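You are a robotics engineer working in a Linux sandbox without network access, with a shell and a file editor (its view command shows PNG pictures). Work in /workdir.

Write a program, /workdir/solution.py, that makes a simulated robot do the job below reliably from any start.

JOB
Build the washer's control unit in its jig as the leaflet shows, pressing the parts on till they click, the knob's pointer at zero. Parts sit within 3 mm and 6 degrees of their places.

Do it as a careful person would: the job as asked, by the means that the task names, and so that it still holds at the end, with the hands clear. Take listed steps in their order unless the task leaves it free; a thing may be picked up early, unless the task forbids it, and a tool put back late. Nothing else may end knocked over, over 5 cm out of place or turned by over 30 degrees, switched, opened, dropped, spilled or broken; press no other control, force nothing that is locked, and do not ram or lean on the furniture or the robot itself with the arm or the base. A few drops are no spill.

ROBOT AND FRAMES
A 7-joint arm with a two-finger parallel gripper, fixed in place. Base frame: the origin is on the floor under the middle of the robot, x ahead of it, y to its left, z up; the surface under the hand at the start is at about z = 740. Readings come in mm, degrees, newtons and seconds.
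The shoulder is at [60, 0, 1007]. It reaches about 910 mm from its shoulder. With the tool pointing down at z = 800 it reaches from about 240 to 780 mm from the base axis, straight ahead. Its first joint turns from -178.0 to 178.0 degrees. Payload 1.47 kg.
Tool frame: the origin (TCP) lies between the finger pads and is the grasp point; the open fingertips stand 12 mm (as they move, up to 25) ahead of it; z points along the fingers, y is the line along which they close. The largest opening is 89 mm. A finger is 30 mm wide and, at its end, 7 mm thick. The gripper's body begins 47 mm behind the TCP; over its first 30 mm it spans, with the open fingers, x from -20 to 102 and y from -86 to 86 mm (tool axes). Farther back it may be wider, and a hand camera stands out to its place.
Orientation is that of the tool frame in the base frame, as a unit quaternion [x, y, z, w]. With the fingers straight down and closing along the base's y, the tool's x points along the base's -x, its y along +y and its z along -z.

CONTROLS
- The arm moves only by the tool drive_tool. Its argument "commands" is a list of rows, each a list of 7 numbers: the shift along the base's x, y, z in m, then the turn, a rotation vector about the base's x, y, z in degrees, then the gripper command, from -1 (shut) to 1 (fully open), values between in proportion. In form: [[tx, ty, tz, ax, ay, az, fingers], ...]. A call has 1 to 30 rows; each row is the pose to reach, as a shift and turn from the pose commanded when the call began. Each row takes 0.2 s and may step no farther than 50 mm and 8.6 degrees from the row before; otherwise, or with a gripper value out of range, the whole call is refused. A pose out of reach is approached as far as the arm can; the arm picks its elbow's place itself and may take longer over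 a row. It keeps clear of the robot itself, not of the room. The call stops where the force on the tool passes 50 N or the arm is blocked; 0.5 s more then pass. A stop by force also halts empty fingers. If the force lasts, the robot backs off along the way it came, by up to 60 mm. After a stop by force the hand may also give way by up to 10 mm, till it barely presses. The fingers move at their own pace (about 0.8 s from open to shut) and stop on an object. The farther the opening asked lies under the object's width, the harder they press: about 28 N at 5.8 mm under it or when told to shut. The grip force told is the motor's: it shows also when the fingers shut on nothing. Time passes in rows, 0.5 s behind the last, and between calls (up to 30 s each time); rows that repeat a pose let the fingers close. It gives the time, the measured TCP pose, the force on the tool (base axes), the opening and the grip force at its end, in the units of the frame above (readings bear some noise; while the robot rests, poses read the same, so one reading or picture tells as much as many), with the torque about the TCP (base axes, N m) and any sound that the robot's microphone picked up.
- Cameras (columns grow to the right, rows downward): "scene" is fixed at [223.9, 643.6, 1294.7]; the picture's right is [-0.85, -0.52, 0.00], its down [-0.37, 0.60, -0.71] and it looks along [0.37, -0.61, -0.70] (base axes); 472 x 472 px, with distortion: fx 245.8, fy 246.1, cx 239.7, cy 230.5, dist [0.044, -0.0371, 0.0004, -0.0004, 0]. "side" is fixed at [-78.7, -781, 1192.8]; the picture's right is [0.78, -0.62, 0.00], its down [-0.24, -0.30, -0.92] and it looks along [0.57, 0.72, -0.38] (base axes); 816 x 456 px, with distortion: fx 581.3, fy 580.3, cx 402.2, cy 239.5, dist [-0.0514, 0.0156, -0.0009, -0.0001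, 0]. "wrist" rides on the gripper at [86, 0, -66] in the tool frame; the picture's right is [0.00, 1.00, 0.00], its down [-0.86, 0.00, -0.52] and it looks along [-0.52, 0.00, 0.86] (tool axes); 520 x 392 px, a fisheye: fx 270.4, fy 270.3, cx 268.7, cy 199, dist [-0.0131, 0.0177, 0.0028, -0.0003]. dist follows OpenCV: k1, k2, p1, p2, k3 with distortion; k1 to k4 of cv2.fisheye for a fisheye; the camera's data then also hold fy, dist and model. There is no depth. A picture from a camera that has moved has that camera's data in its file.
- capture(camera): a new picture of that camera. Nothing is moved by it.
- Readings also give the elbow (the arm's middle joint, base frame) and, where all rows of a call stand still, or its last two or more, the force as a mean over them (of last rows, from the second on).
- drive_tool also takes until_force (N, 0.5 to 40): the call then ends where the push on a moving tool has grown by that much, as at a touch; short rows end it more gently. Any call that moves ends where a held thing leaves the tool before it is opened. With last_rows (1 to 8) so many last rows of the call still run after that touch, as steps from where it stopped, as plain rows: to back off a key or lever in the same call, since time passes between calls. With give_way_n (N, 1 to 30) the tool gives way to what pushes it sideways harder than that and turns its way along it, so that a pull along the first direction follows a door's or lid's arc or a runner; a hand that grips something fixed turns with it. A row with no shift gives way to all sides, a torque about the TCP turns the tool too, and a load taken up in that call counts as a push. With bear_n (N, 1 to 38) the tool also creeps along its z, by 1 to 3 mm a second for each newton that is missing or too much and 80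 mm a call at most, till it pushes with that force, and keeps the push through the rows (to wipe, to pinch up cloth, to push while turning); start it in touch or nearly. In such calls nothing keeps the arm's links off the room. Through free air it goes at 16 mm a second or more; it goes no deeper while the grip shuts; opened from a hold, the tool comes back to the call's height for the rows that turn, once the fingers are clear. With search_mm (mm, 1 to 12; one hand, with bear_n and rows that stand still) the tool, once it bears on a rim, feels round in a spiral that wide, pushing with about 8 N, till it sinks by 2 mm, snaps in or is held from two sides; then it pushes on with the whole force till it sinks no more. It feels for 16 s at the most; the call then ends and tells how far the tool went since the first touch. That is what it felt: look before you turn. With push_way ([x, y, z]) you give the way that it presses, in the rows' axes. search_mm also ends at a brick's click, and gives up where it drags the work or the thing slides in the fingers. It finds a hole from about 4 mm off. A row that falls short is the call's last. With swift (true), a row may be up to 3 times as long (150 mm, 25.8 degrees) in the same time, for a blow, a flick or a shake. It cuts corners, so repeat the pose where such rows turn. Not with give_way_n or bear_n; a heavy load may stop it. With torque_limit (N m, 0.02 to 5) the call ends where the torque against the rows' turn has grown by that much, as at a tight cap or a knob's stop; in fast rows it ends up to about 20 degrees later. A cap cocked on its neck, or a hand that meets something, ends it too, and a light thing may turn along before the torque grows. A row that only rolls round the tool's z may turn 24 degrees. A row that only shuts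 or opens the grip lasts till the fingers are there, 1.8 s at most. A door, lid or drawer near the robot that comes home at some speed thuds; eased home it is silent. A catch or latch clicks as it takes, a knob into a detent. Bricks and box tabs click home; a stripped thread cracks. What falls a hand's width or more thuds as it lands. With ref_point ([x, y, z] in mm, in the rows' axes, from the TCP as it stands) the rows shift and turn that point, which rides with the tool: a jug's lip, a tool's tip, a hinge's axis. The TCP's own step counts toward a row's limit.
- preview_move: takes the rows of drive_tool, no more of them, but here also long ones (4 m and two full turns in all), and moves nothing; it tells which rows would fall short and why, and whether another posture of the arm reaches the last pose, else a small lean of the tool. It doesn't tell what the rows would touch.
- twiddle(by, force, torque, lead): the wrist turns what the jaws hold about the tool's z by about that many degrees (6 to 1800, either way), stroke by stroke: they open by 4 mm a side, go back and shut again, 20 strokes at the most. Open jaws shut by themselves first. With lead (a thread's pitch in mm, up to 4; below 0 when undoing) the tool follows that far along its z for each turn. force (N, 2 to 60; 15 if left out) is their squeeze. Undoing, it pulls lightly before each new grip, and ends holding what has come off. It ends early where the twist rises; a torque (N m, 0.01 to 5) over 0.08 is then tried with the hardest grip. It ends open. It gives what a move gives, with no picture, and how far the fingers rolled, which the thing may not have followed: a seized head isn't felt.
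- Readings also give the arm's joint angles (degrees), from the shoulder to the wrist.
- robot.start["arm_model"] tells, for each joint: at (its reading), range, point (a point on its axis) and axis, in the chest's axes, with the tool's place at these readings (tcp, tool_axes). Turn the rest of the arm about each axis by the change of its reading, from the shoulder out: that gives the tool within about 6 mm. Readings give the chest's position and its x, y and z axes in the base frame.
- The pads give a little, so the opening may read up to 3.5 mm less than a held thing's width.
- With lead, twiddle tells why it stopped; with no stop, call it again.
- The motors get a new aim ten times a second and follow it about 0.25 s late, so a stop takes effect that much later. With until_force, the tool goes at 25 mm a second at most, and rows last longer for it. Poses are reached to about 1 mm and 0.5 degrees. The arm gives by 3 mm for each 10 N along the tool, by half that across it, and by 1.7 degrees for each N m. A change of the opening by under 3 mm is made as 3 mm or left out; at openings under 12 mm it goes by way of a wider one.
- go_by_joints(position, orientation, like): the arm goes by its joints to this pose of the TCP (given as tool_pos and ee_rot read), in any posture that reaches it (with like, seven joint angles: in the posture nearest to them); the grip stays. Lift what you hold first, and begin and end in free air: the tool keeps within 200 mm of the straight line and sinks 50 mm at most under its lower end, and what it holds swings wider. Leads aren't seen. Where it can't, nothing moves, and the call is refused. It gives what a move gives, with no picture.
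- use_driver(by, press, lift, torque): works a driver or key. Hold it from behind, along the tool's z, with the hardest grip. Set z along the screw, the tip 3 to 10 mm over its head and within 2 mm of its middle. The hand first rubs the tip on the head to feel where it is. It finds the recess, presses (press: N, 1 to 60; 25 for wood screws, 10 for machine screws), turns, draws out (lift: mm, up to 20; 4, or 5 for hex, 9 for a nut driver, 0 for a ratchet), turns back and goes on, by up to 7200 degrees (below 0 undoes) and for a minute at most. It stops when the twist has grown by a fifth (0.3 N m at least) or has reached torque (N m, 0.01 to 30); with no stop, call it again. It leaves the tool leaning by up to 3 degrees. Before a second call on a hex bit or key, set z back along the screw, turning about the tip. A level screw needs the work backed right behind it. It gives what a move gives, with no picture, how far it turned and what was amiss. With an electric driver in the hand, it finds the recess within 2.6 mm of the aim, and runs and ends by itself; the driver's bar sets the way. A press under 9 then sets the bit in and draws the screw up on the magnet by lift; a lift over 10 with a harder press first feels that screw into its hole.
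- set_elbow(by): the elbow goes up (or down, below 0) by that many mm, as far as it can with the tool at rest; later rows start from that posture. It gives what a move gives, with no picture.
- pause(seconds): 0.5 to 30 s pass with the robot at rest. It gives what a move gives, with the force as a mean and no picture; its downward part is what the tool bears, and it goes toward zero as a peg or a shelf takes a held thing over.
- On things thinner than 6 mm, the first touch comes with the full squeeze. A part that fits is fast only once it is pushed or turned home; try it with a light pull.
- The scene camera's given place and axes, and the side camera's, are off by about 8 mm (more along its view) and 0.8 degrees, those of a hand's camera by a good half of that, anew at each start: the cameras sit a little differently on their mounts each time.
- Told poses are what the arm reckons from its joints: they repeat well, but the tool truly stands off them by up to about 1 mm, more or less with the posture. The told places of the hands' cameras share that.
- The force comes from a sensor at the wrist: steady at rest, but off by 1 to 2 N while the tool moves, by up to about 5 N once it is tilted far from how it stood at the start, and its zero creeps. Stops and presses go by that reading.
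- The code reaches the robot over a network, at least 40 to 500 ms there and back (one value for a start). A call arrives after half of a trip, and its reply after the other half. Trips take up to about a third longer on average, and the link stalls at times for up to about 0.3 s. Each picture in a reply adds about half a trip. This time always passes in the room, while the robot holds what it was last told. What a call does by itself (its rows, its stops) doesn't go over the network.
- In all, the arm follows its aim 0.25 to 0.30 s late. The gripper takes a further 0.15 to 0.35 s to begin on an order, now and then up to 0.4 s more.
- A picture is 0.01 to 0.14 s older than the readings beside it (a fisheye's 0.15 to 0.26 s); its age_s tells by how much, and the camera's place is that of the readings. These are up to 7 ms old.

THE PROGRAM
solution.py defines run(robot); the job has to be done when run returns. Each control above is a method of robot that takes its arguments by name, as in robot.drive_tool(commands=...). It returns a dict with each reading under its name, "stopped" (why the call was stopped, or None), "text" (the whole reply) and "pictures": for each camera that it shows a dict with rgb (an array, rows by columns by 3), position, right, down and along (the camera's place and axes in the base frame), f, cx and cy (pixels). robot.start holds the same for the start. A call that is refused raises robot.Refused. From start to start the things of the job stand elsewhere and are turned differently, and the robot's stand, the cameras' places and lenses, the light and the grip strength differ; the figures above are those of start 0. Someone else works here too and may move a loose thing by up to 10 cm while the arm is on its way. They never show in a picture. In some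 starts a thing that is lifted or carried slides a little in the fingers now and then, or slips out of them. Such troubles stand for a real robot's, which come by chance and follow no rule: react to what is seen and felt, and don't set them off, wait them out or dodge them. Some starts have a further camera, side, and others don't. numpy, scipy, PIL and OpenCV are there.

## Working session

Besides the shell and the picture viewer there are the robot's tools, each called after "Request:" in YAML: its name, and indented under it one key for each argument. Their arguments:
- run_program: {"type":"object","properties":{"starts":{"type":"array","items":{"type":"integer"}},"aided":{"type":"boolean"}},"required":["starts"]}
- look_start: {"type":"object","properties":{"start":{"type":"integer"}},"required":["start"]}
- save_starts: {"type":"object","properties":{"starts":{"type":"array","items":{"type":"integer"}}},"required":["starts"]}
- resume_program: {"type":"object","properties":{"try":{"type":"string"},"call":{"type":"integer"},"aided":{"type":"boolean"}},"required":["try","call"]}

Start 0 reads:
clock: 0.0
tool_pos: [440.4, -144.1, 1012.2]
ee_rot: [-0.001, 1.0, 0.0, 0.0]
force: [0.0, 0.0, 0.0]
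torque: [0.0, 0.0, 0.0]
grip_width: 88.8
grasp_force: 0.0
joint angles: [-106.3, -46.5, 63.6, 120.6, 40.7, 85.8, 124.3]
elbow: [159.9, 176.0, 1226.0]
chest position: [0.1, 0.0, 1006.8]
chest axes: [[1.0, 0.0004, 0.0], [-0.0004, 1.0, 0.0], [0.0, 0.0, 1.0]]
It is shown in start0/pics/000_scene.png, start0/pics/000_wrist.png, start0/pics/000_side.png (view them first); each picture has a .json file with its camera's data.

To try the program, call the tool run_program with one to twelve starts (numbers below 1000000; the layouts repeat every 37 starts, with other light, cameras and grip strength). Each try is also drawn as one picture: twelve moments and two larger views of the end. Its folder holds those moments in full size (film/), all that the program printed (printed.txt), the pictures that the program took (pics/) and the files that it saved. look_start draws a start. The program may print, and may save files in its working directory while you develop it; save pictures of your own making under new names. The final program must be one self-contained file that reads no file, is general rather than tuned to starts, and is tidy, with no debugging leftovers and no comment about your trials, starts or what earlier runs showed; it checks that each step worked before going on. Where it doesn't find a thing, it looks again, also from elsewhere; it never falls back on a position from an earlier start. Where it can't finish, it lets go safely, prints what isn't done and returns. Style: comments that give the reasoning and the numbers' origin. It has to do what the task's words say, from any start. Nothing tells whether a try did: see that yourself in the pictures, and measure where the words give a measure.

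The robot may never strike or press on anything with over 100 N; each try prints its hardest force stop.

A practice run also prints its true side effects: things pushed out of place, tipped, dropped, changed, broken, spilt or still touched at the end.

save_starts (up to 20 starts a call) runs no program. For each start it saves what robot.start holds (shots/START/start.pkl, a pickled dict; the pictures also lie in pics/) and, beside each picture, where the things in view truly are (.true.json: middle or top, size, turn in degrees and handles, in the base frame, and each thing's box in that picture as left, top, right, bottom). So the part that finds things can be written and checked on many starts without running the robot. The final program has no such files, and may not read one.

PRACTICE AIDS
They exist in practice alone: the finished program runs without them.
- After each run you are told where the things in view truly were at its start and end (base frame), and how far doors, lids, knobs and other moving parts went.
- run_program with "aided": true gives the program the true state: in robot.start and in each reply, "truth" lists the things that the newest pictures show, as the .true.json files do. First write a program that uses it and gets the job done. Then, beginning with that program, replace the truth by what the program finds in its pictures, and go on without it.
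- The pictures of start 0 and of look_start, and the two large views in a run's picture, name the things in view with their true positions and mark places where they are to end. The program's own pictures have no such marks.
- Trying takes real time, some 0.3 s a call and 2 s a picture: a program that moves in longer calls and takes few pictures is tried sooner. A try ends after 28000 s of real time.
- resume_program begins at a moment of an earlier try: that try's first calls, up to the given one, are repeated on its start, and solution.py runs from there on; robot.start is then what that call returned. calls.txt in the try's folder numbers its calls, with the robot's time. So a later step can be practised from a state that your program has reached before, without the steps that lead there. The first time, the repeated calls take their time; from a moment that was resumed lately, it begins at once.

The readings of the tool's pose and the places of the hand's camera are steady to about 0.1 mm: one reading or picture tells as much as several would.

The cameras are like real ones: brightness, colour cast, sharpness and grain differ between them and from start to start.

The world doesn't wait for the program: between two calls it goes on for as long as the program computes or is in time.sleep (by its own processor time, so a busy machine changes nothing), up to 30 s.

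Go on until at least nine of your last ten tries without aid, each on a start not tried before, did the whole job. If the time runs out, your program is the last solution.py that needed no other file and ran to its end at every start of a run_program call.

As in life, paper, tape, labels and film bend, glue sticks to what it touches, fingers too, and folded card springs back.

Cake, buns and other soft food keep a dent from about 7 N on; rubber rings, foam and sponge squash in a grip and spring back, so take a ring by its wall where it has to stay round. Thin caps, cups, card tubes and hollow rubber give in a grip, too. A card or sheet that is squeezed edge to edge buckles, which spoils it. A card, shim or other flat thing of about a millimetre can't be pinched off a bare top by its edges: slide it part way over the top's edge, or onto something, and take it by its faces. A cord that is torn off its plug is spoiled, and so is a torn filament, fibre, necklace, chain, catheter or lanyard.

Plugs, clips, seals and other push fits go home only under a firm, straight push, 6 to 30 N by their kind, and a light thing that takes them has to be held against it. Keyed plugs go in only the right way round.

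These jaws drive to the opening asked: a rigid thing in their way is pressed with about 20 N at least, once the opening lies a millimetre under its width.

```bash
cd /workdir; ls -laR . | head -50; for f in start0/pics/*.json; do echo $f; cat $f; echo; done; nproc; free -g; python3 -c "import cv2, numpy, scipy; print(cv2.__version__, numpy.__version__, scipy.__version__)"; pip list 2>/dev/null
```

```text
.:
total 16
drwxr-xr-x  4 agent agent 4096 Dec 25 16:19 .
drwxr-xr-x 22 root  root  4096 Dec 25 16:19 ..
drwxr-xr-x  2 agent agent 4096 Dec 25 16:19 pics
drwxr-xr-x  3 agent agent 4096 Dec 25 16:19 start0

./pics:
total 8
drwxr-xr-x 2 agent agent 4096 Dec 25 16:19 .
drwxr-xr-x 4 agent agent 4096 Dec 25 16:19 ..

./start0:
total 12
drwxr-xr-x 3 agent agent 4096 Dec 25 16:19 .
drwxr-xr-x 4 agent agent 4096 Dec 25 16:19 ..
drwxr-xr-x 2 agent agent 4096 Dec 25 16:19 pics

./start0/pics:
total 1128
drwxr-xr-x 2 agent agent   4096 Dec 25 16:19 .
drwxr-xr-x 3 agent agent   4096 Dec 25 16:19 ..
-rw-r--r-- 1 agent agent    275 Jan  1  1970 000_scene.json
-rw-r--r-- 1 agent agent 314533 Jan  1  1970 000_scene.png
-rw-r--r-- 1 agent agent    276 Jan  1  1970 000_side.json
-rw-r--r-- 1 agent agent 519779 Jan  1  1970 000_side.png
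-rw-r--r-- 1 agent agent    271 Jan  1  1970 000_wrist.json
-rw-r--r-- 1 agent agent 298544 Jan  1  1970 000_wrist.png
start0/pics/000_scene.json
{"position": [223.9, 643.6, 1294.7], "right": [-0.8544, -0.5197, 0.0], "down": [-0.3655, 0.6008, -0.7109], "along": [0.3695, -0.6074, -0.7033], "f": 245.8, "cx": 239.7, "cy": 230.5, "fy": 246.1, "dist": [0.044, -0.0371, 0.0004, -0.0004, 0], "model": "radial", "age_s": 0.021}
start0/pics/000_side.json
{"position": [-78.7, -781.0, 1192.8], "right": [0.7842, -0.6205, 0.0], "down": [-0.2379, -0.3008, -0.9235], "along": [0.573, 0.7243, -0.3835], "f": 581.3, "cx": 402.2, "cy": 239.5, "fy": 580.3, "dist": [-0.0514, 0.0156, -0.0009, -0.0001, 0], "model": "radial", "age_s": 0.043}
start0/pics/000_wrist.json
{"position": [353.9, -144.6, 1078.3], "right": [-0.0018, 1.0, 0.0014], "down": [0.8548, 0.0008, 0.5189], "along": [0.5189, 0.0021, -0.8548], "f": 270.4, "cx": 268.7, "cy": 199.0, "fy": 270.3, "dist": [-0.0131, 0.0177, 0.0028, -0.0003], "model": "fisheye", "age_s": 0.169}
2
               total        used        free      shared  buff/cache   available
Mem:               3           0           3           0           0           3
Swap:              0           0           0
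4.12.0 2.3.5 1.16.1
```

View /workdir/start0/pics/000_scene.png

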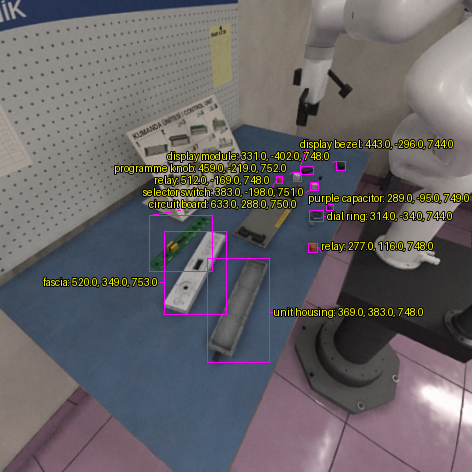

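View /workdir/start0/pics/000_wrist.png

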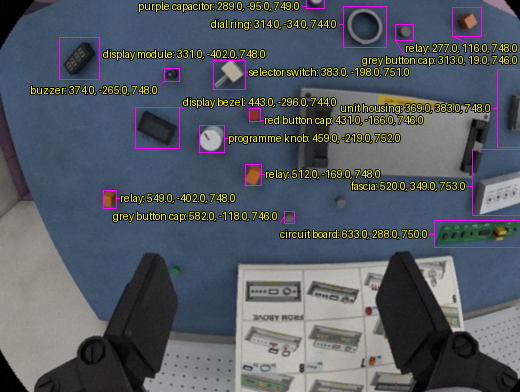

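View /workdir/start0/pics/000_side.png

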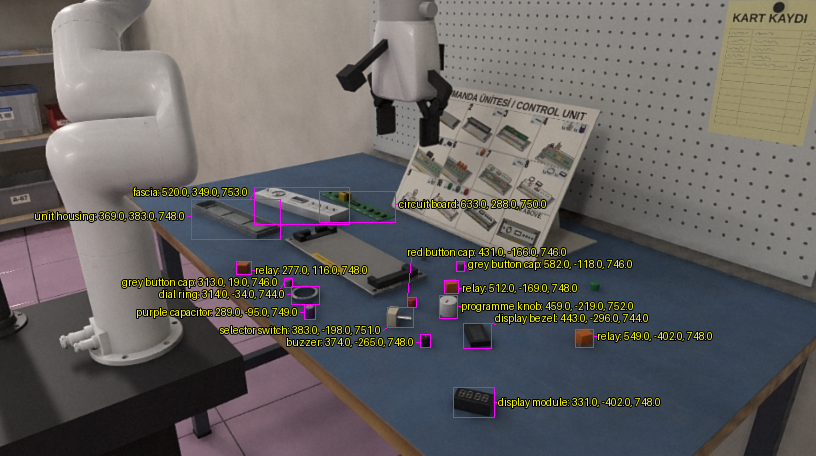

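Request:
save_starts:
  starts: [0,1,2,3,4,5,6,7,8,9,10,11,12,13,14,15,16,17,18,19]

```text
shots/0: start.pkl, pics/000_scene.true.json, pics/000_wrist.true.json, pics/000_side.true.json
shots/1: start.pkl, pics/000_scene.true.json, pics/000_wrist.true.json, pics/000_side.true.json
shots/2: start.pkl, pics/000_scene.true.json, pics/000_wrist.true.json, pics/000_side.true.json
shots/3: start.pkl, pics/000_scene.true.json, pics/000_wrist.true.json, pics/000_side.true.json
shots/4: start.pkl, pics/000_scene.true.json, pics/000_wrist.true.json, pics/000_side.true.json
shots/5: start.pkl, pics/000_scene.true.json, pics/000_wrist.true.json, pics/000_side.true.json
shots/6: start.pkl, pics/000_scene.true.json, pics/000_wrist.true.json, pics/000_side.true.json
shots/7: start.pkl, pics/000_scene.true.json, pics/000_wrist.true.json, pics/000_side.true.json
shots/8: start.pkl, pics/000_scene.true.json, pics/000_wrist.true.json, pics/000_side.true.json
shots/9: start.pkl, pics/000_scene.true.json, pics/000_wrist.true.json, pics/000_side.true.json
shots/10: start.pkl, pics/000_scene.true.json, pics/000_wrist.true.json, pics/000_side.true.json
shots/11: start.pkl, pics/000_scene.true.json, pics/000_wrist.true.json, pics/000_side.true.json
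shots/12: start.pkl, pics/000_scene.true.json, pics/000_wrist.true.json, pics/000_side.true.json
shots/13: start.pkl, pics/000_scene.true.json, pics/000_wrist.true.json, pics/000_side.true.json
shots/14: start.pkl, pics/000_scene.true.json, pics/000_wrist.true.json, pics/000_side.true.json
shots/15: start.pkl, pics/000_scene.true.json, pics/000_wrist.true.json, pics/000_side.true.json
shots/16: start.pkl, pics/000_scene.true.json, pics/000_wrist.true.json, pics/000_side.true.json
shots/17: start.pkl, pics/000_scene.true.json, pics/000_wrist.true.json, pics/000_side.true.json
shots/18: start.pkl, pics/000_scene.true.json, pics/000_wrist.true.json, pics/000_side.true.json
shots/19: start.pkl, pics/000_scene.true.json, pics/000_wrist.true.json, pics/000_side.true.json
```

```bash
cd /workdir; ls -R shots/0; cat shots/0/pics/000_scene.true.json; echo; python3 -c "
import pickle
d=pickle.load(open('shots/0/start.pkl','rb'))
for k,v in d.items():
    if k=='pictures':
        for c,p in v.items(): print(c,{a:(b if a!='rgb' else b.shape) for a,b in p.items()})
    else: print(k,v)
"
```

```text
shots/0:
pics
start.pkl

shots/0/pics:
000_scene.json
000_scene.png
000_scene.true.json
000_side.json
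000_side.png
000_side.true.json
000_wrist.json
000_wrist.png
000_wrist.true.json
{"time_s": 0.0, "things": [{"name": "unit housing", "centre": [369.0, 383.0, 748.0], "size": [278.0, 59.0, 16.0], "yaw": -81.0, "tilt": 0, "foot_top_z": [740.0, 756.0], "box": [207, 258, 269, 362]}, {"name": "circuit board", "centre": [633.0, 288.0, 750.0], "size": [246.0, 46.0, 20.0], "yaw": -90.0, "tilt": 0, "foot_top_z": [740.0, 760.0], "box": [149, 215, 212, 271]}, {"name": "purple capacitor", "centre": [289.0, -95.0, 749.0], "size": [16.0, 16.0, 18.0], "yaw": -39.0, "tilt": 0, "foot_top_z": [740.0, 758.0], "box": [326, 204, 333, 210]}, {"name": "selector switch", "centre": [383.0, -198.0, 751.0], "size": [22.0, 22.0, 36.0], "yaw": -52.0, "tilt": 90, "foot_top_z": [740.0, 762.0], "box": [310, 182, 318, 190]}, {"name": "display module", "centre": [331.0, -402.0, 748.0], "size": [44.0, 22.0, 17.0], "yaw": 121.0, "tilt": 0, "foot_top_z": [740.0, 757.0], "box": [336, 161, 345, 170]}, {"name": "buzzer", "centre": [374.0, -265.0, 748.0], "size": [13.0, 13.0, 15.0], "yaw": 59.0, "tilt": 0, "foot_top_z": [740.0, 755.0]}, {"name": "relay", "centre": [277.0, 116.0, 748.0], "size": [15.0, 19.0, 17.0], "yaw": 42.0, "tilt": 0, "foot_top_z": [740.0, 757.0], "box": [308, 243, 317, 252]}, {"name": "relay", "centre": [512.0, -169.0, 748.0], "size": [15.0, 19.0, 17.0], "yaw": 64.0, "tilt": 0, "foot_top_z": [740.0, 757.0], "box": [276, 176, 282, 183]}, {"name": "relay", "centre": [549.0, -402.0, 748.0], "size": [15.0, 19.0, 17.0], "yaw": -109.0, "tilt": 0, "foot_top_z": [740.0, 757.0]}, {"name": "fascia", "centre": [520.0, 349.0, 753.0], "size": [259.0, 59.0, 27.0], "yaw": -78.0, "tilt": 0, "foot_top_z": [740.0, 767.0], "box": [164, 231, 226, 314]}, {"name": "display bezel", "centre": [443.0, -296.0, 744.0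], "size": [50.0, 28.0, 9.0], "yaw": -121.0, "tilt": 0, "foot_top_z": [740.0, 749.0], "box": [300, 166, 313, 174]}, {"name": "dial ring", "centre": [314.0, -34.0, 744.0], "size": [44.0, 44.0, 9.0], "yaw": 108.0, "tilt": 0, "foot_top_z": [740.0, 749.0], "box": [309, 210, 323, 221]}, {"name": "programme knob", "centre": [459.0, -219.0, 752.0], "size": [27.0, 27.0, 24.0], "yaw": 119.0, "tilt": 0, "foot_top_z": [740.0, 764.0], "box": [293, 172, 301, 181]}, {"name": "red button cap", "centre": [431.0, -166.0, 746.0], "size": [14.0, 14.0, 12.0], "yaw": -44.0, "tilt": 0, "foot_top_z": [740.0, 752.0]}, {"name": "grey button cap", "centre": [582.0, -118.0, 746.0], "size": [14.0, 14.0, 12.0], "yaw": -96.0, "tilt": 0, "foot_top_z": [740.0, 752.0]}, {"name": "grey button cap", "centre": [313.0, 19.0, 746.0], "size": [14.0, 14.0, 12.0], "yaw": -167.0, "tilt": 0, "foot_top_z": [740.0, 752.0]}]}
stopped None
text clock: 0.0
tool_pos: [440.4, -144.1, 1012.2]
ee_rot: [-0.001, 1.0, 0.0, 0.0]
force: [0.0, 0.0, 0.0]
torque: [0.0, 0.0, 0.0]
grip_width: 88.8
grasp_force: 0.0
joint angles: [-106.3, -46.5, 63.6, 120.6, 40.7, 85.8, 124.3]
elbow: [159.9, 176.0, 1226.0]
chest position: [0.1, 0.0, 1006.8]
chest axes: [[1.0, 0.0004, 0.0], [-0.0004, 1.0, 0.0], [0.0, 0.0, 1.0]]
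clock 0.0
tool_pos [440.4, -144.1, 1012.2]
ee_rot [-0.001, 1.0, 0.0, 0.0]
force [0.0, 0.0, 0.0]
torque [0.0, 0.0, 0.0]
grip_width 88.8
grasp_force 0.0
joint angles [-106.3, -46.5, 63.6, 120.6, 40.7, 85.8, 124.3]
elbow [159.9, 176.0, 1226.0]
chest position [0.1, 0.0, 1006.8]
chest axes [[1.0, 0.0004, 0.0], [-0.0004, 1.0, 0.0], [0.0, 0.0, 1.0]]
scene {'position': array([ 223.9,  643.6, 1294.7]), 'right': array([-0.8544, -0.5197,  0.    ]), 'down': array([-0.3655,  0.6008, -0.7109]), 'along': array([ 0.3695, -0.6074, -0.7033]), 'f': 245.8, 'cx': 239.7, 'cy': 230.5, 'fy': 246.1, 'dist': array([ 0.044 , -0.0371,  0.0004, -0.0004,  0.    ]), 'model': 'radial', 'age_s': 0.021, 'rgb': (472, 472, 3)}
wrist {'position': array([ 353.9, -144.6, 1078.3]), 'right': array([-0.0018,  1.    ,  0.0014]), 'down': array([8.548e-01, 8.000e-04, 5.189e-01]), 'along': array([ 0.5189,  0.0021, -0.8548]), 'f': 270.4, 'cx': 268.7, 'cy': 199.0, 'fy': 270.3, 'dist': array([-0.0131,  0.0177,  0.0028, -0.0003]), 'model': 'fisheye', 'age_s': 0.169, 'rgb': (392, 520, 3)}
side {'position': array([ -78.7, -781. , 1192.8]), 'right': array([ 0.7842, -0.6205,  0.    ]), 'down': array([-0.2379, -0.3008, -0.9235]), 'along': array([ 0.573 ,  0.7243, -0.3835]), 'f': 581.3, 'cx': 402.2, 'cy': 239.5, 'fy': 580.3, 'dist': array([-0.0514,  0.0156, -0.0009, -0.0001,  0.    ]), 'model': 'radial', 'age_s': 0.043, 'rgb': (456, 816, 3)}
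arm_model {'at': [-106.25, -46.52, 63.64, 120.64, 40.72, 85.76, 124.29], 'range': [[-175.0, 175.0], [-116.0, 118.0], [-175.0, 175.0], [-3.0, 181.0], [-175.0, 175.0], [-95.0, 178.0], [-175.0, 175.0]], 'point': [[60.0, 0.0, 0.0], [60.0, 0.0, 0.0], [119.5, 204.1, 201.6], [160.2, 175.5, 218.5], [397.2, -81.4, 251.9], [397.2, -81.4, 251.9], [440.1, -144.1, 155.0]], 'axis': [[0.0, 0.0, 1.0], [0.96, -0.2799, 0.0], [0.2031, 0.6966, 0.6881], [0.5988, 0.4677, -0.6502], [0.5631, -0.8231, -0.0735], [0.8254, 0.5646, 0.0005], [0.0006, 0.0, -1.0]], 'slides': [False, False, False, False, False, False, False], 'tcp': [440.2, -144.1, 5.2], 'tool_axes': [[-1.0, -0.0014, -0.0006], [-0.0014, 1.0, 0.0], [0.0006, 0.0, -1.0]]}
```

Request:
save_starts:
  starts: [20,21,22,23,24,25,26]

```text
shots/20: start.pkl, pics/000_scene.true.json, pics/000_wrist.true.json, pics/000_side.true.json
shots/21: start.pkl, pics/000_scene.true.json, pics/000_wrist.true.json, pics/000_side.true.json
shots/22: start.pkl, pics/000_scene.true.json, pics/000_wrist.true.json, pics/000_side.true.json
shots/23: start.pkl, pics/000_scene.true.json, pics/000_wrist.true.json, pics/000_side.true.json
shots/24: start.pkl, pics/000_scene.true.json, pics/000_wrist.true.json, pics/000_side.true.json
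shots/25: start.pkl, pics/000_scene.true.json, pics/000_wrist.true.json, pics/000_side.true.json
shots/26: start.pkl, pics/000_scene.true.json, pics/000_wrist.true.json, pics/000_side.true.json
```

```bash
cd /workdir; mkdir -p tmp; python3 -c "
import pickle,cv2,numpy as np,json
for s in range(27):
    d=pickle.load(open(f'shots/{s}/start.pkl','rb'))
    print(s,d['tool_pos'],d['ee_rot'],d['chest position'],[ (c,p['rgb'].shape[:2],round(p['f']),np.round(p['position']).tolist()) for c,p in d['pictures'].items()])
ims=[]
for s in range(12):
    d=pickle.load(open(f'shots/{s}/start.pkl','rb'))
    ims.append(d['pictures']['wrist']['rgb'][:,:,::-1])
cv2.imwrite('tmp/w.png',np.vstack([np.hstack(ims[i*3:i*3+3]) for i in range(4)]))
d=pickle.load(open(f'shots/0/start.pkl','rb'))
cv2.imwrite('tmp/a.png',cv2.resize(d['pictures']['side']['rgb'][70:270,380:620,::-1],None,fx=5,fy=5,interpolation=cv2.INTER_CUBIC))
"
```

```text
0 [440.4, -144.1, 1012.2] [-0.001, 1.0, 0.0, 0.0] [0.1, 0.0, 1006.8] [('scene', (472, 472), 246, [224.0, 644.0, 1295.0]), ('wrist', (392, 520), 270, [354.0, -145.0, 1078.0]), ('side', (456, 816), 581, [-79.0, -781.0, 1193.0])]
1 [379.5, -96.5, 1089.0] [0.0, 1.0, 0.0, 0.0] [-0.2, -0.0, 1007.1] [('scene', (472, 472), 244, [56.0, -644.0, 1455.0]), ('wrist', (392, 520), 270, [293.0, -96.0, 1155.0]), ('side', (456, 816), 608, [-48.0, -905.0, 1584.0])]
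2 [122.4, 407.5, 1033.8] [0.0, 1.0, 0.0, 0.0] [-0.0, -0.1, 1007.0] [('scene', (472, 472), 245, [397.0, 497.0, 1293.0]), ('wrist', (392, 520), 270, [36.0, 408.0, 1100.0]), ('side', (456, 816), 608, [664.0, -472.0, 1872.0])]
3 [320.9, 289.7, 980.9] [-0.001, 1.0, 0.001, 0.0] [0.1, -0.1, 1007.1] [('scene', (472, 472), 246, [401.0, -493.0, 1294.0]), ('wrist', (392, 520), 270, [235.0, 290.0, 1047.0]), ('side', (456, 816), 608, [47.0, -451.0, 1622.0])]
4 [462.2, 267.6, 1015.1] [0.0, 1.0, 0.0, 0.0] [0.0, -0.0, 1006.9] [('scene', (472, 472), 244, [399.0, -491.0, 1297.0]), ('wrist', (392, 520), 270, [375.0, 267.0, 1081.0]), ('side', (456, 816), 495, [907.0, -335.0, 1294.0])]
5 [317.3, 366.4, 1017.6] [0.0, 1.0, 0.0, 0.0] [0.0, -0.0, 1006.9] [('scene', (472, 472), 244, [220.0, -643.0, 1454.0]), ('wrist', (392, 520), 270, [230.0, 366.0, 1082.0]), ('side', (456, 816), 607, [383.0, -617.0, 1266.0])]
6 [238.4, 448.4, 1050.9] [0.0, 1.0, 0.0, 0.0] [-0.0, 0.2, 1006.8] [('scene', (472, 472), 255, [400.0, -641.0, 1297.0]), ('wrist', (392, 520), 270, [152.0, 448.0, 1117.0]), ('side', (456, 816), 599, [289.0, -546.0, 1196.0])]
7 [395.3, 241.0, 1056.1] [0.001, 1.0, 0.001, 0.0] [0.1, 0.2, 1006.9] [('scene', (472, 472), 246, [221.0, 644.0, 1294.0]), ('wrist', (392, 520), 270, [309.0, 242.0, 1122.0]), ('side', (456, 816), 548, [730.0, -410.0, 1409.0])]
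8 [392.0, 358.9, 1029.8] [-0.001, 1.0, 0.0, 0.0] [0.1, 0.1, 1007.0] [('scene', (472, 472), 245, [55.0, -643.0, 1297.0]), ('wrist', (392, 520), 270, [305.0, 359.0, 1096.0]), ('side', (456, 816), 608, [-110.0, -867.0, 1741.0])]
9 [359.2, -204.2, 1085.5] [0.0, 1.0, 0.0, 0.0] [0.2, -0.0, 1007.2] [('scene', (472, 472), 246, [55.0, 645.0, 1295.0]), ('wrist', (392, 520), 270, [273.0, -205.0, 1152.0]), ('side', (456, 816), 550, [-11.0, -702.0, 1188.0])]
10 [395.3, 240.6, 1048.6] [0.001, 1.0, 0.0, 0.0] [-0.1, -0.1, 1007.1] [('scene', (472, 472), 251, [54.0, -643.0, 1455.0]), ('wrist', (392, 520), 270, [310.0, 240.0, 1114.0]), ('side', (456, 816), 608, [-142.0, -580.0, 1555.0])]
11 [170.1, 378.6, 1020.9] [0.0, 1.0, 0.0, 0.0] [-0.0, -0.0, 1006.9] [('scene', (472, 472), 262, [398.0, 646.0, 1453.0]), ('wrist', (392, 520), 270, [84.0, 379.0, 1087.0]), ('side', (456, 816), 608, [-555.0, 370.0, 1293.0])]
12 [378.8, -14.4, 1089.9] [0.0, 1.0, 0.0, 0.0] [-0.2, -0.2, 1006.9] [('scene', (472, 472), 246, [221.0, 645.0, 1453.0]), ('wrist', (392, 520), 270, [292.0, -14.0, 1156.0]), ('side', (456, 816), 608, [456.0, -646.0, 1311.0])]
13 [454.0, -91.4, 1067.8] [-0.001, 1.0, 0.0, 0.0] [-0.0, 0.1, 1006.8] [('scene', (472, 472), 246, [222.0, 646.0, 1453.0]), ('wrist', (392, 520), 270, [367.0, -91.0, 1134.0]), ('side', (456, 816), 577, [846.0, -482.0, 1226.0])]
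14 [451.2, -104.0, 1039.2] [-0.001, 1.0, 0.0, 0.0] [-0.0, 0.2, 1007.0] [('scene', (472, 472), 244, [225.0, -493.0, 1296.0]), ('wrist', (392, 520), 270, [365.0, -104.0, 1105.0]), ('side', (456, 816), 608, [-61.0, -815.0, 1285.0])]
15 [440.7, 280.7, 1045.2] [-0.001, 1.0, 0.0, 0.001] [0.0, 0.1, 1007.1] [('scene', (472, 472), 247, [54.0, 494.0, 1295.0]), ('wrist', (392, 520), 270, [354.0, 280.0, 1111.0]), ('side', (456, 816), 494, [180.0, -942.0, 1247.0])]
16 [427.0, -256.2, 1018.2] [-0.001, 1.0, 0.0, 0.0] [0.0, 0.0, 1006.9] [('scene', (472, 472), 261, [56.0, 644.0, 1296.0]), ('wrist', (392, 520), 270, [340.0, -256.0, 1084.0]), ('side', (456, 816), 606, [38.0, -805.0, 1113.0])]
17 [337.1, 152.0, 1089.8] [0.0, 1.0, 0.0, 0.0] [-0.1, 0.1, 1007.1] [('scene', (472, 472), 246, [54.0, 643.0, 1296.0]), ('wrist', (392, 520), 270, [251.0, 153.0, 1156.0]), ('side', (456, 816), 582, [176.0, -88.0, 1888.0])]
18 [443.5, -133.2, 981.6] [-0.002, 1.0, 0.0, 0.0] [0.0, 0.2, 1007.1] [('scene', (472, 472), 246, [398.0, 644.0, 1294.0]), ('wrist', (392, 520), 270, [358.0, -134.0, 1048.0]), ('side', (456, 816), 608, [-308.0, 785.0, 1164.0])]
19 [387.2, 368.1, 1064.6] [0.0, 1.0, 0.0, 0.0] [-0.1, -0.1, 1006.7] [('scene', (472, 472), 244, [55.0, 497.0, 1294.0]), ('wrist', (392, 520), 270, [300.0, 368.0, 1130.0]), ('side', (456, 816), 575, [91.0, -842.0, 1145.0])]
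20 [210.3, 429.0, 1056.7] [0.0, 1.0, 0.0, 0.0] [0.1, -0.0, 1007.0] [('scene', (472, 472), 249, [399.0, -492.0, 1296.0]), ('wrist', (392, 520), 270, [124.0, 429.0, 1123.0]), ('side', (456, 816), 517, [502.0, -310.0, 1576.0])]
21 [68.4, 362.9, 1086.2] [0.001, 1.0, 0.0, 0.0] [-0.2, 0.0, 1006.8] [('scene', (472, 472), 247, [401.0, -491.0, 1297.0]), ('wrist', (392, 520), 270, [-17.0, 363.0, 1152.0]), ('side', (456, 816), 512, [325.0, -323.0, 1643.0])]
22 [331.3, 366.5, 1055.6] [-0.001, 1.0, 0.0, 0.0] [0.2, 0.0, 1007.2] [('scene', (472, 472), 253, [55.0, -643.0, 1297.0]), ('wrist', (392, 520), 270, [244.0, 366.0, 1122.0]), ('side', (456, 816), 475, [48.0, -657.0, 1392.0])]
23 [393.5, 183.9, 1034.6] [-0.001, 1.0, 0.0, 0.001] [-0.0, -0.1, 1007.1] [('scene', (472, 472), 246, [402.0, -495.0, 1293.0]), ('wrist', (392, 520), 270, [306.0, 184.0, 1100.0]), ('side', (456, 816), 608, [-94.0, -841.0, 1123.0])]
24 [406.0, 72.9, 1036.4] [0.0, 1.0, 0.0, 0.0] [0.0, -0.1, 1007.0] [('scene', (472, 472), 245, [220.0, 646.0, 1453.0]), ('wrist', (392, 520), 270, [320.0, 73.0, 1102.0]), ('side', (456, 816), 531, [911.0, -500.0, 1129.0])]
25 [393.2, 308.5, 990.7] [0.001, 1.0, 0.0, 0.0] [-0.1, 0.1, 1006.9] [('scene', (472, 472), 244, [222.0, -492.0, 1297.0]), ('wrist', (392, 520), 270, [307.0, 308.0, 1057.0]), ('side', (456, 816), 599, [705.0, -512.0, 1203.0])]
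26 [-70.5, 445.7, 985.3] [0.0, 1.0, 0.0, 0.0] [0.0, -0.0, 1007.2] [('scene', (472, 472), 245, [400.0, -640.0, 1459.0]), ('wrist', (392, 520), 270, [-157.0, 446.0, 1051.0]), ('side', (456, 816), 608, [539.0, -550.0, 1182.0])]
```

View /workdir/tmp/w.png

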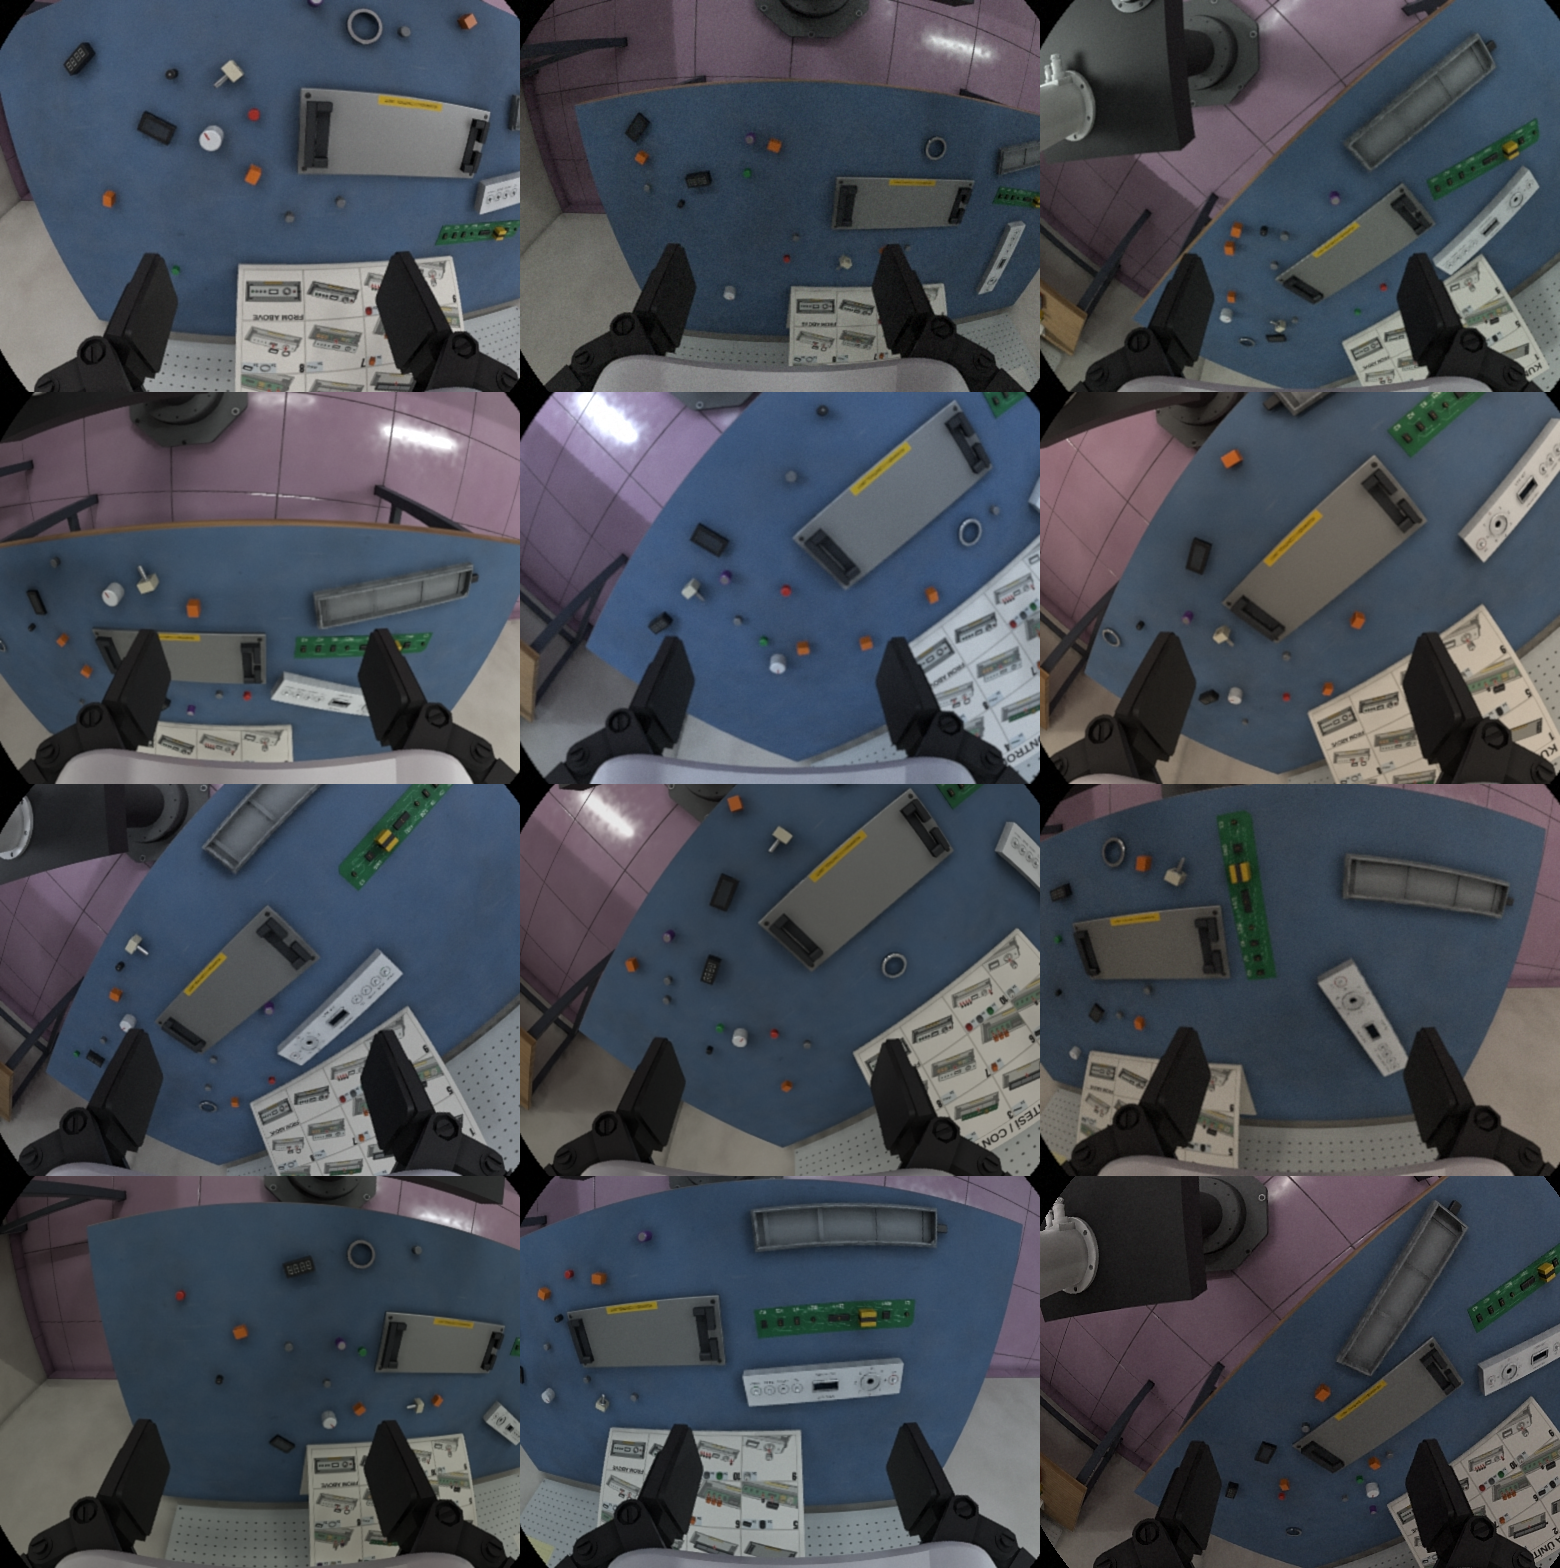

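View /workdir/tmp/a.png

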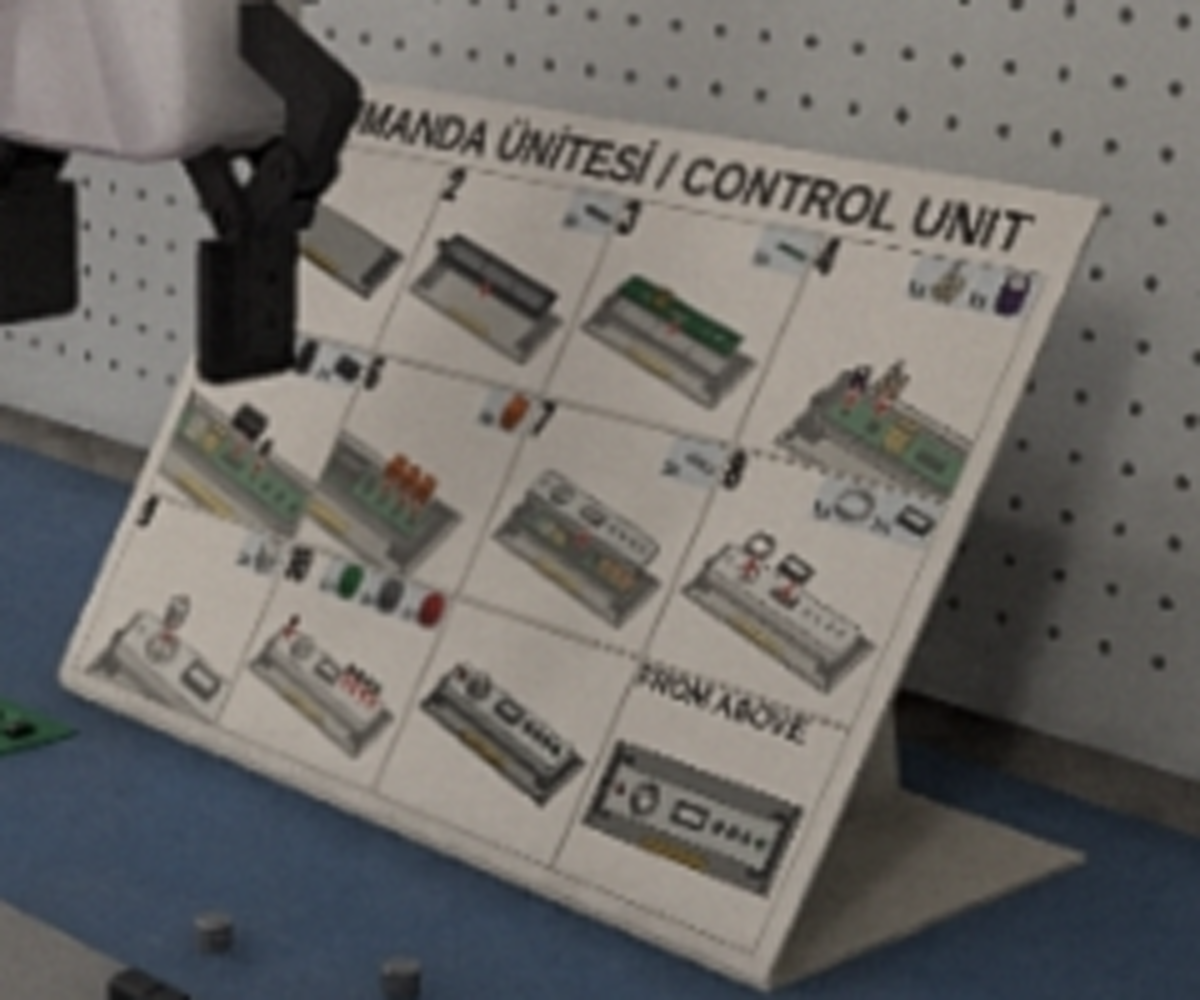

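```bash
cd /workdir; cat > tmp/tr.py <<'E'
import json,glob,numpy as np,collections
def truth(s):
    T=[]
    for f in sorted(glob.glob(f'shots/{s}/pics/*.true.json')):
        for t in json.load(open(f))['things']:
            if not any(u['name']==t['name'] and u['centre']==t['centre'] for u in T): T.append(t)
    return T
if __name__=='__main__':
  by=collections.defaultdict(list)
  for s in range(27):
    T=truth(s)
    print(s,len(T),sorted(collections.Counter(t['name'] for t in T).items()) if s<1 else '')
    for t in T: by[t['name']].append((s,t))
  for n,l in by.items():
    c=np.array([t['centre'] for s,t in l])
    r=np.hypot(c[:,0],c[:,1])
    print(n,len(l),c.min(0),c.max(0),'r',r.min().round(),r.max().round(),set(tuple(t['size']) for s,t in l),collections.Counter(t['tilt'] for s,t in l),set(tuple(t['foot_top_z']) for s,t in l), set(k for s,t in l for k in t))
E
python3 tmp/tr.py
```

```text
0 16 [('buzzer', 1), ('circuit board', 1), ('dial ring', 1), ('display bezel', 1), ('display module', 1), ('fascia', 1), ('grey button cap', 2), ('programme knob', 1), ('purple capacitor', 1), ('red button cap', 1), ('relay', 3), ('selector switch', 1), ('unit housing', 1)]
1 16 
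2 16 
3 16 
4 16 
5 16 
6 16 
7 16 
8 16 
9 16 
10 16 
11 16 
12 16 
13 16 
14 16 
15 16 
16 16 
17 16 
18 16 
19 16 
20 16 
21 16 
22 16 
23 16 
24 16 
25 16 
26 16 
unit housing 27 [-14. 174. 748.] [428. 626. 748.] r 359.0 656.0 {(278.0, 59.0, 16.0)} Counter({0: 27}) {(740.0, 756.0)} {'foot_top_z', 'size', 'yaw', 'tilt', 'centre', 'name', 'box'}
circuit board 27 [ 21. 277. 750.] [686. 722. 750.] r 482.0 792.0 {(246.0, 46.0, 20.0)} Counter({0: 27}) {(740.0, 760.0)} {'foot_top_z', 'size', 'yaw', 'tilt', 'centre', 'name', 'box'}
purple capacitor 27 [ 149. -376.  749.] [736. 531. 749.] r 296.0 852.0 {(16.0, 16.0, 18.0)} Counter({0: 27}) {(740.0, 758.0)} {'foot_top_z', 'size', 'yaw', 'tilt', 'centre', 'name', 'box'}
selector switch 27 [ 218. -260.  751.] [754. 377. 751.] r 335.0 768.0 {(22.0, 22.0, 36.0)} Counter({90: 27}) {(740.0, 762.0)} {'foot_top_z', 'size', 'yaw', 'tilt', 'centre', 'name', 'box'}
display module 27 [ 252. -449.  748.] [712. 369. 748.] r 345.0 784.0 {(44.0, 22.0, 17.0)} Counter({0: 27}) {(740.0, 757.0)} {'foot_top_z', 'size', 'yaw', 'tilt', 'centre', 'name', 'box'}
buzzer 27 [ 287. -504.  748.] [758. 336. 748.] r 289.0 850.0 {(13.0, 13.0, 15.0)} Counter({0: 27}) {(740.0, 755.0)} {'foot_top_z', 'size', 'yaw', 'tilt', 'centre', 'name', 'box'}
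relay 81 [ 211. -453.  748.] [798. 505. 748.] r 300.0 835.0 {(15.0, 19.0, 17.0)} Counter({0: 81}) {(740.0, 757.0)} {'foot_top_z', 'size', 'yaw', 'tilt', 'centre', 'name', 'box'}
fascia 27 [195. 137. 753.] [744. 788. 753.] r 589.0 900.0 {(259.0, 59.0, 27.0)} Counter({0: 27}) {(740.0, 767.0)} {'foot_top_z', 'size', 'yaw', 'tilt', 'centre', 'name', 'box'}
display bezel 27 [ 340. -436.  744.] [834. 327. 744.] r 382.0 842.0 {(50.0, 28.0, 9.0)} Counter({0: 27}) {(740.0, 749.0)} {'foot_top_z', 'size', 'yaw', 'tilt', 'centre', 'name', 'box'}
dial ring 27 [ 189. -420.  744.] [821. 553. 744.] r 305.0 893.0 {(44.0, 44.0, 9.0)} Counter({0: 27}) {(740.0, 749.0)} {'foot_top_z', 'size', 'yaw', 'tilt', 'centre', 'name', 'box'}
programme knob 27 [ 279. -317.  752.] [827. 513. 752.] r 331.0 842.0 {(27.0, 27.0, 24.0)} Counter({0: 27}) {(740.0, 764.0)} {'foot_top_z', 'size', 'yaw', 'tilt', 'centre', 'name', 'box'}
red button cap 27 [ 319. -343.  746.] [697. 567. 746.] r 333.0 776.0 {(14.0, 14.0, 12.0)} Counter({0: 27}) {(740.0, 752.0)} {'foot_top_z', 'size', 'yaw', 'tilt', 'centre', 'name', 'box'}
grey button cap 54 [ 288. -440.  746.] [819. 590. 746.] r 290.0 841.0 {(14.0, 14.0, 12.0)} Counter({0: 54}) {(740.0, 752.0)} {'foot_top_z', 'size', 'yaw', 'tilt', 'centre', 'name', 'box'}
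```

Request:
look_start:
  start: 2

```text
clock: 0.0
tool_pos: [122.4, 407.5, 1033.8]
ee_rot: [0.0, 1.0, 0.0, 0.0]
force: [0.0, 0.0, 0.0]
torque: [0.0, 0.0, 0.0]
grip_width: 88.8
grasp_force: 0.0
joint angles: [81.4, -12.9, -0.1, 119.5, 0.0, 73.4, -98.7]
elbow: [58.1, -13.9, 1304.0]
chest position: [-0.0, -0.1, 1007.0]
chest axes: [[1.0, 0.0, 0.0], [0.0, 1.0, 0.0], [0.0, 0.0, 1.0]]
pictures: runs/003_start2/pics/000_scene.png, runs/003_start2/pics/000_wrist.png, runs/003_start2/pics/000_side.png
```

View /workdir/runs/003_start2/pics/000_side.png

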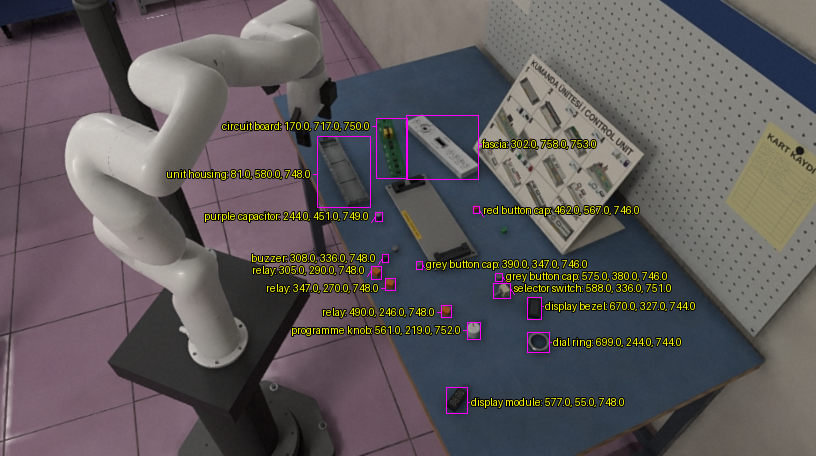

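```bash
cd /workdir; cat > tmp/tr2.py <<'E'
import sys; sys.path.insert(0,'tmp')
from tr import *
for s in range(27):
    T=truth(s)
    far=[(t['name'][:10],round(float(np.hypot(t['centre'][0]-60,t['centre'][1])))) for t in T]
    far.sort(key=lambda a:-a[1])
    big=[(t['name'][:6],t['centre'][:2],t['yaw']) for t in T if t['size'][0]>200]
    print(s,far[:4],far[-1],big)
E
python3 tmp/tr2.py
```

```text
0 [('circuit bo', 641), ('relay', 633), ('fascia', 577), ('grey butto', 535)] ('relay', 246) [('unit h', [369.0, 383.0], -81.0), ('circui', [633.0, 288.0], -90.0), ('fascia', [520.0, 349.0], -78.0)]
1 [('fascia', 851), ('programme ', 784), ('circuit bo', 697), ('selector s', 648)] ('relay', 396) [('unit h', [417.0, 480.0], -76.0), ('circui', [544.0, 502.0], -95.0), ('fascia', [744.0, 506.0], -175.0)]
2 [('fascia', 796), ('circuit bo', 725), ('red button', 695), ('display be', 692)] ('relay', 380) [('unit h', [81.0, 580.0], -46.0), ('circui', [170.0, 717.0], -58.0), ('fascia', [302.0, 758.0], -34.0)]
3 [('fascia', 740), ('grey butto', 702), ('circuit bo', 659), ('purple cap', 659)] ('grey butto', 312) [('unit h', [428.0, 497.0], -78.0), ('circui', [533.0, 459.0], -91.0), ('fascia', [662.0, 430.0], -112.0)]
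4 [('fascia', 779), ('relay', 747), ('relay', 731), ('programme ', 720)] ('buzzer', 412) [('unit h', [81.0, 597.0], -29.0), ('circui', [195.0, 641.0], -48.0), ('fascia', [296.0, 742.0], 161.0)]
5 [('grey butto', 779), ('relay', 732), ('fascia', 718), ('red button', 716)] ('relay', 342) [('unit h', [114.0, 434.0], 126.0), ('circui', [147.0, 568.0], -43.0), ('fascia', [264.0, 688.0], 144.0)]
6 [('relay', 750), ('dial ring', 746), ('red button', 728), ('fascia', 685)] ('buzzer', 350) [('unit h', [84.0, 478.0], -41.0), ('circui', [117.0, 636.0], 143.0), ('fascia', [439.0, 571.0], 143.0)]
7 [('relay', 778), ('fascia', 756), ('grey butto', 672), ('buzzer', 635)] ('relay', 265) [('unit h', [118.0, 399.0], -51.0), ('circui', [131.0, 562.0], -45.0), ('fascia', [296.0, 718.0], -109.0)]
8 [('programme ', 722), ('fascia', 720), ('purple cap', 630), ('unit housi', 624)] ('dial ring', 247) [('unit h', [365.0, 544.0], -92.0), ('circui', [394.0, 277.0], 6.0), ('fascia', [607.0, 468.0], 32.0)]
9 [('fascia', 785), ('display be', 656), ('circuit bo', 613), ('unit housi', 587)] ('grey butto', 230) [('unit h', [323.0, 525.0], -105.0), ('circui', [447.0, 475.0], -91.0), ('fascia', [682.0, 479.0], 63.0)]
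10 [('display be', 624), ('programme ', 611), ('fascia', 568), ('display mo', 556)] ('purple cap', 242) [('unit h', [296.0, 332.0], -85.0), ('circui', [434.0, 314.0], -84.0), ('fascia', [543.0, 299.0], -85.0)]
11 [('fascia', 807), ('purple cap', 806), ('dial ring', 798), ('programme ', 725)] ('relay', 470) [('unit h', [147.0, 505.0], -28.0), ('circui', [116.0, 722.0], -52.0), ('fascia', [236.0, 788.0], 116.0)]
12 [('relay', 702), ('display mo', 637), ('fascia', 635), ('circuit bo', 564)] ('relay', 311) [('unit h', [58.0, 476.0], 123.0), ('circui', [132.0, 559.0], -42.0), ('fascia', [227.0, 613.0], -51.0)]
13 [('dial ring', 839), ('fascia', 797), ('display be', 783), ('grey butto', 708)] ('purple cap', 346) [('unit h', [58.0, 547.0], -50.0), ('circui', [164.0, 620.0], 152.0), ('fascia', [195.0, 785.0], 140.0)]
14 [('dial ring', 756), ('fascia', 720), ('red button', 621), ('programme ', 612)] ('selector s', 275) [('unit h', [353.0, 431.0], -90.0), ('circui', [483.0, 407.0], -85.0), ('fascia', [615.0, 459.0], 109.0)]
15 [('red button', 679), ('fascia', 624), ('selector s', 616), ('relay', 597)] ('purple cap', 244) [('unit h', [314.0, 174.0], -89.0), ('circui', [407.0, 308.0], 93.0), ('fascia', [591.0, 327.0], -160.0)]
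16 [('dial ring', 646), ('circuit bo', 604), ('red button', 596), ('grey butto', 594)] ('purple cap', 236) [('unit h', [319.0, 379.0], -90.0), ('circui', [531.0, 378.0], -164.0), ('fascia', [573.0, 137.0], -95.0)]
17 [('buzzer', 797), ('display mo', 667), ('selector s', 622), ('fascia', 620)] ('relay', 320) [('unit h', [376.0, 426.0], -107.0), ('circui', [489.0, 396.0], -88.0), ('fascia', [629.0, 246.0], 101.0)]
18 [('purple cap', 714), ('fascia', 678), ('display be', 621), ('circuit bo', 619)] ('selector s', 344) [('unit h', [375.0, 520.0], -90.0), ('circui', [486.0, 449.0], -96.0), ('fascia', [596.0, 416.0], -97.0)]
19 [('circuit bo', 740), ('relay', 647), ('purple cap', 592), ('fascia', 577)] ('buzzer', 230) [('unit h', [300.0, 506.0], -82.0), ('circui', [686.0, 395.0], -73.0), ('fascia', [451.0, 424.0], 114.0)]
20 [('fascia', 795), ('circuit bo', 712), ('display be', 673), ('red button', 651)] ('programme ', 283) [('unit h', [6.0, 529.0], 139.0), ('circui', [21.0, 711.0], -57.0), ('fascia', [214.0, 780.0], -64.0)]
21 [('grey butto', 783), ('buzzer', 757), ('fascia', 699), ('relay', 677)] ('display mo', 368) [('unit h', [83.0, 522.0], -46.0), ('circui', [170.0, 645.0], -35.0), ('fascia', [363.0, 630.0], -30.0)]
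22 [('dial ring', 782), ('fascia', 779), ('grey butto', 654), ('circuit bo', 613)] ('red button', 298) [('unit h', [341.0, 495.0], 87.0), ('circui', [441.0, 480.0], -94.0), ('fascia', [648.0, 511.0], -108.0)]
23 [('display mo', 736), ('fascia', 670), ('buzzer', 643), ('relay', 567)] ('dial ring', 250) [('unit h', [355.0, 272.0], -91.0), ('circui', [439.0, 347.0], -88.0), ('fascia', [595.0, 404.0], -117.0)]
24 [('programme ', 778), ('fascia', 717), ('selector s', 673), ('circuit bo', 648)] ('relay', 345) [('unit h', [45.0, 476.0], 148.0), ('circui', [65.0, 648.0], 134.0), ('fascia', [272.0, 685.0], 160.0)]
25 [('fascia', 736), ('relay', 733), ('relay', 665), ('selector s', 664)] ('relay', 354) [('unit h', [66.0, 511.0], -63.0), ('circui', [110.0, 637.0], -49.0), ('fascia', [245.0, 712.0], 114.0)]
26 [('fascia', 720), ('circuit bo', 716), ('dial ring', 713), ('selector s', 709)] ('grey butto', 323) [('unit h', [-14.0, 626.0], -35.0), ('circui', [84.0, 716.0], 132.0), ('fascia', [299.0, 679.0], -28.0)]
```

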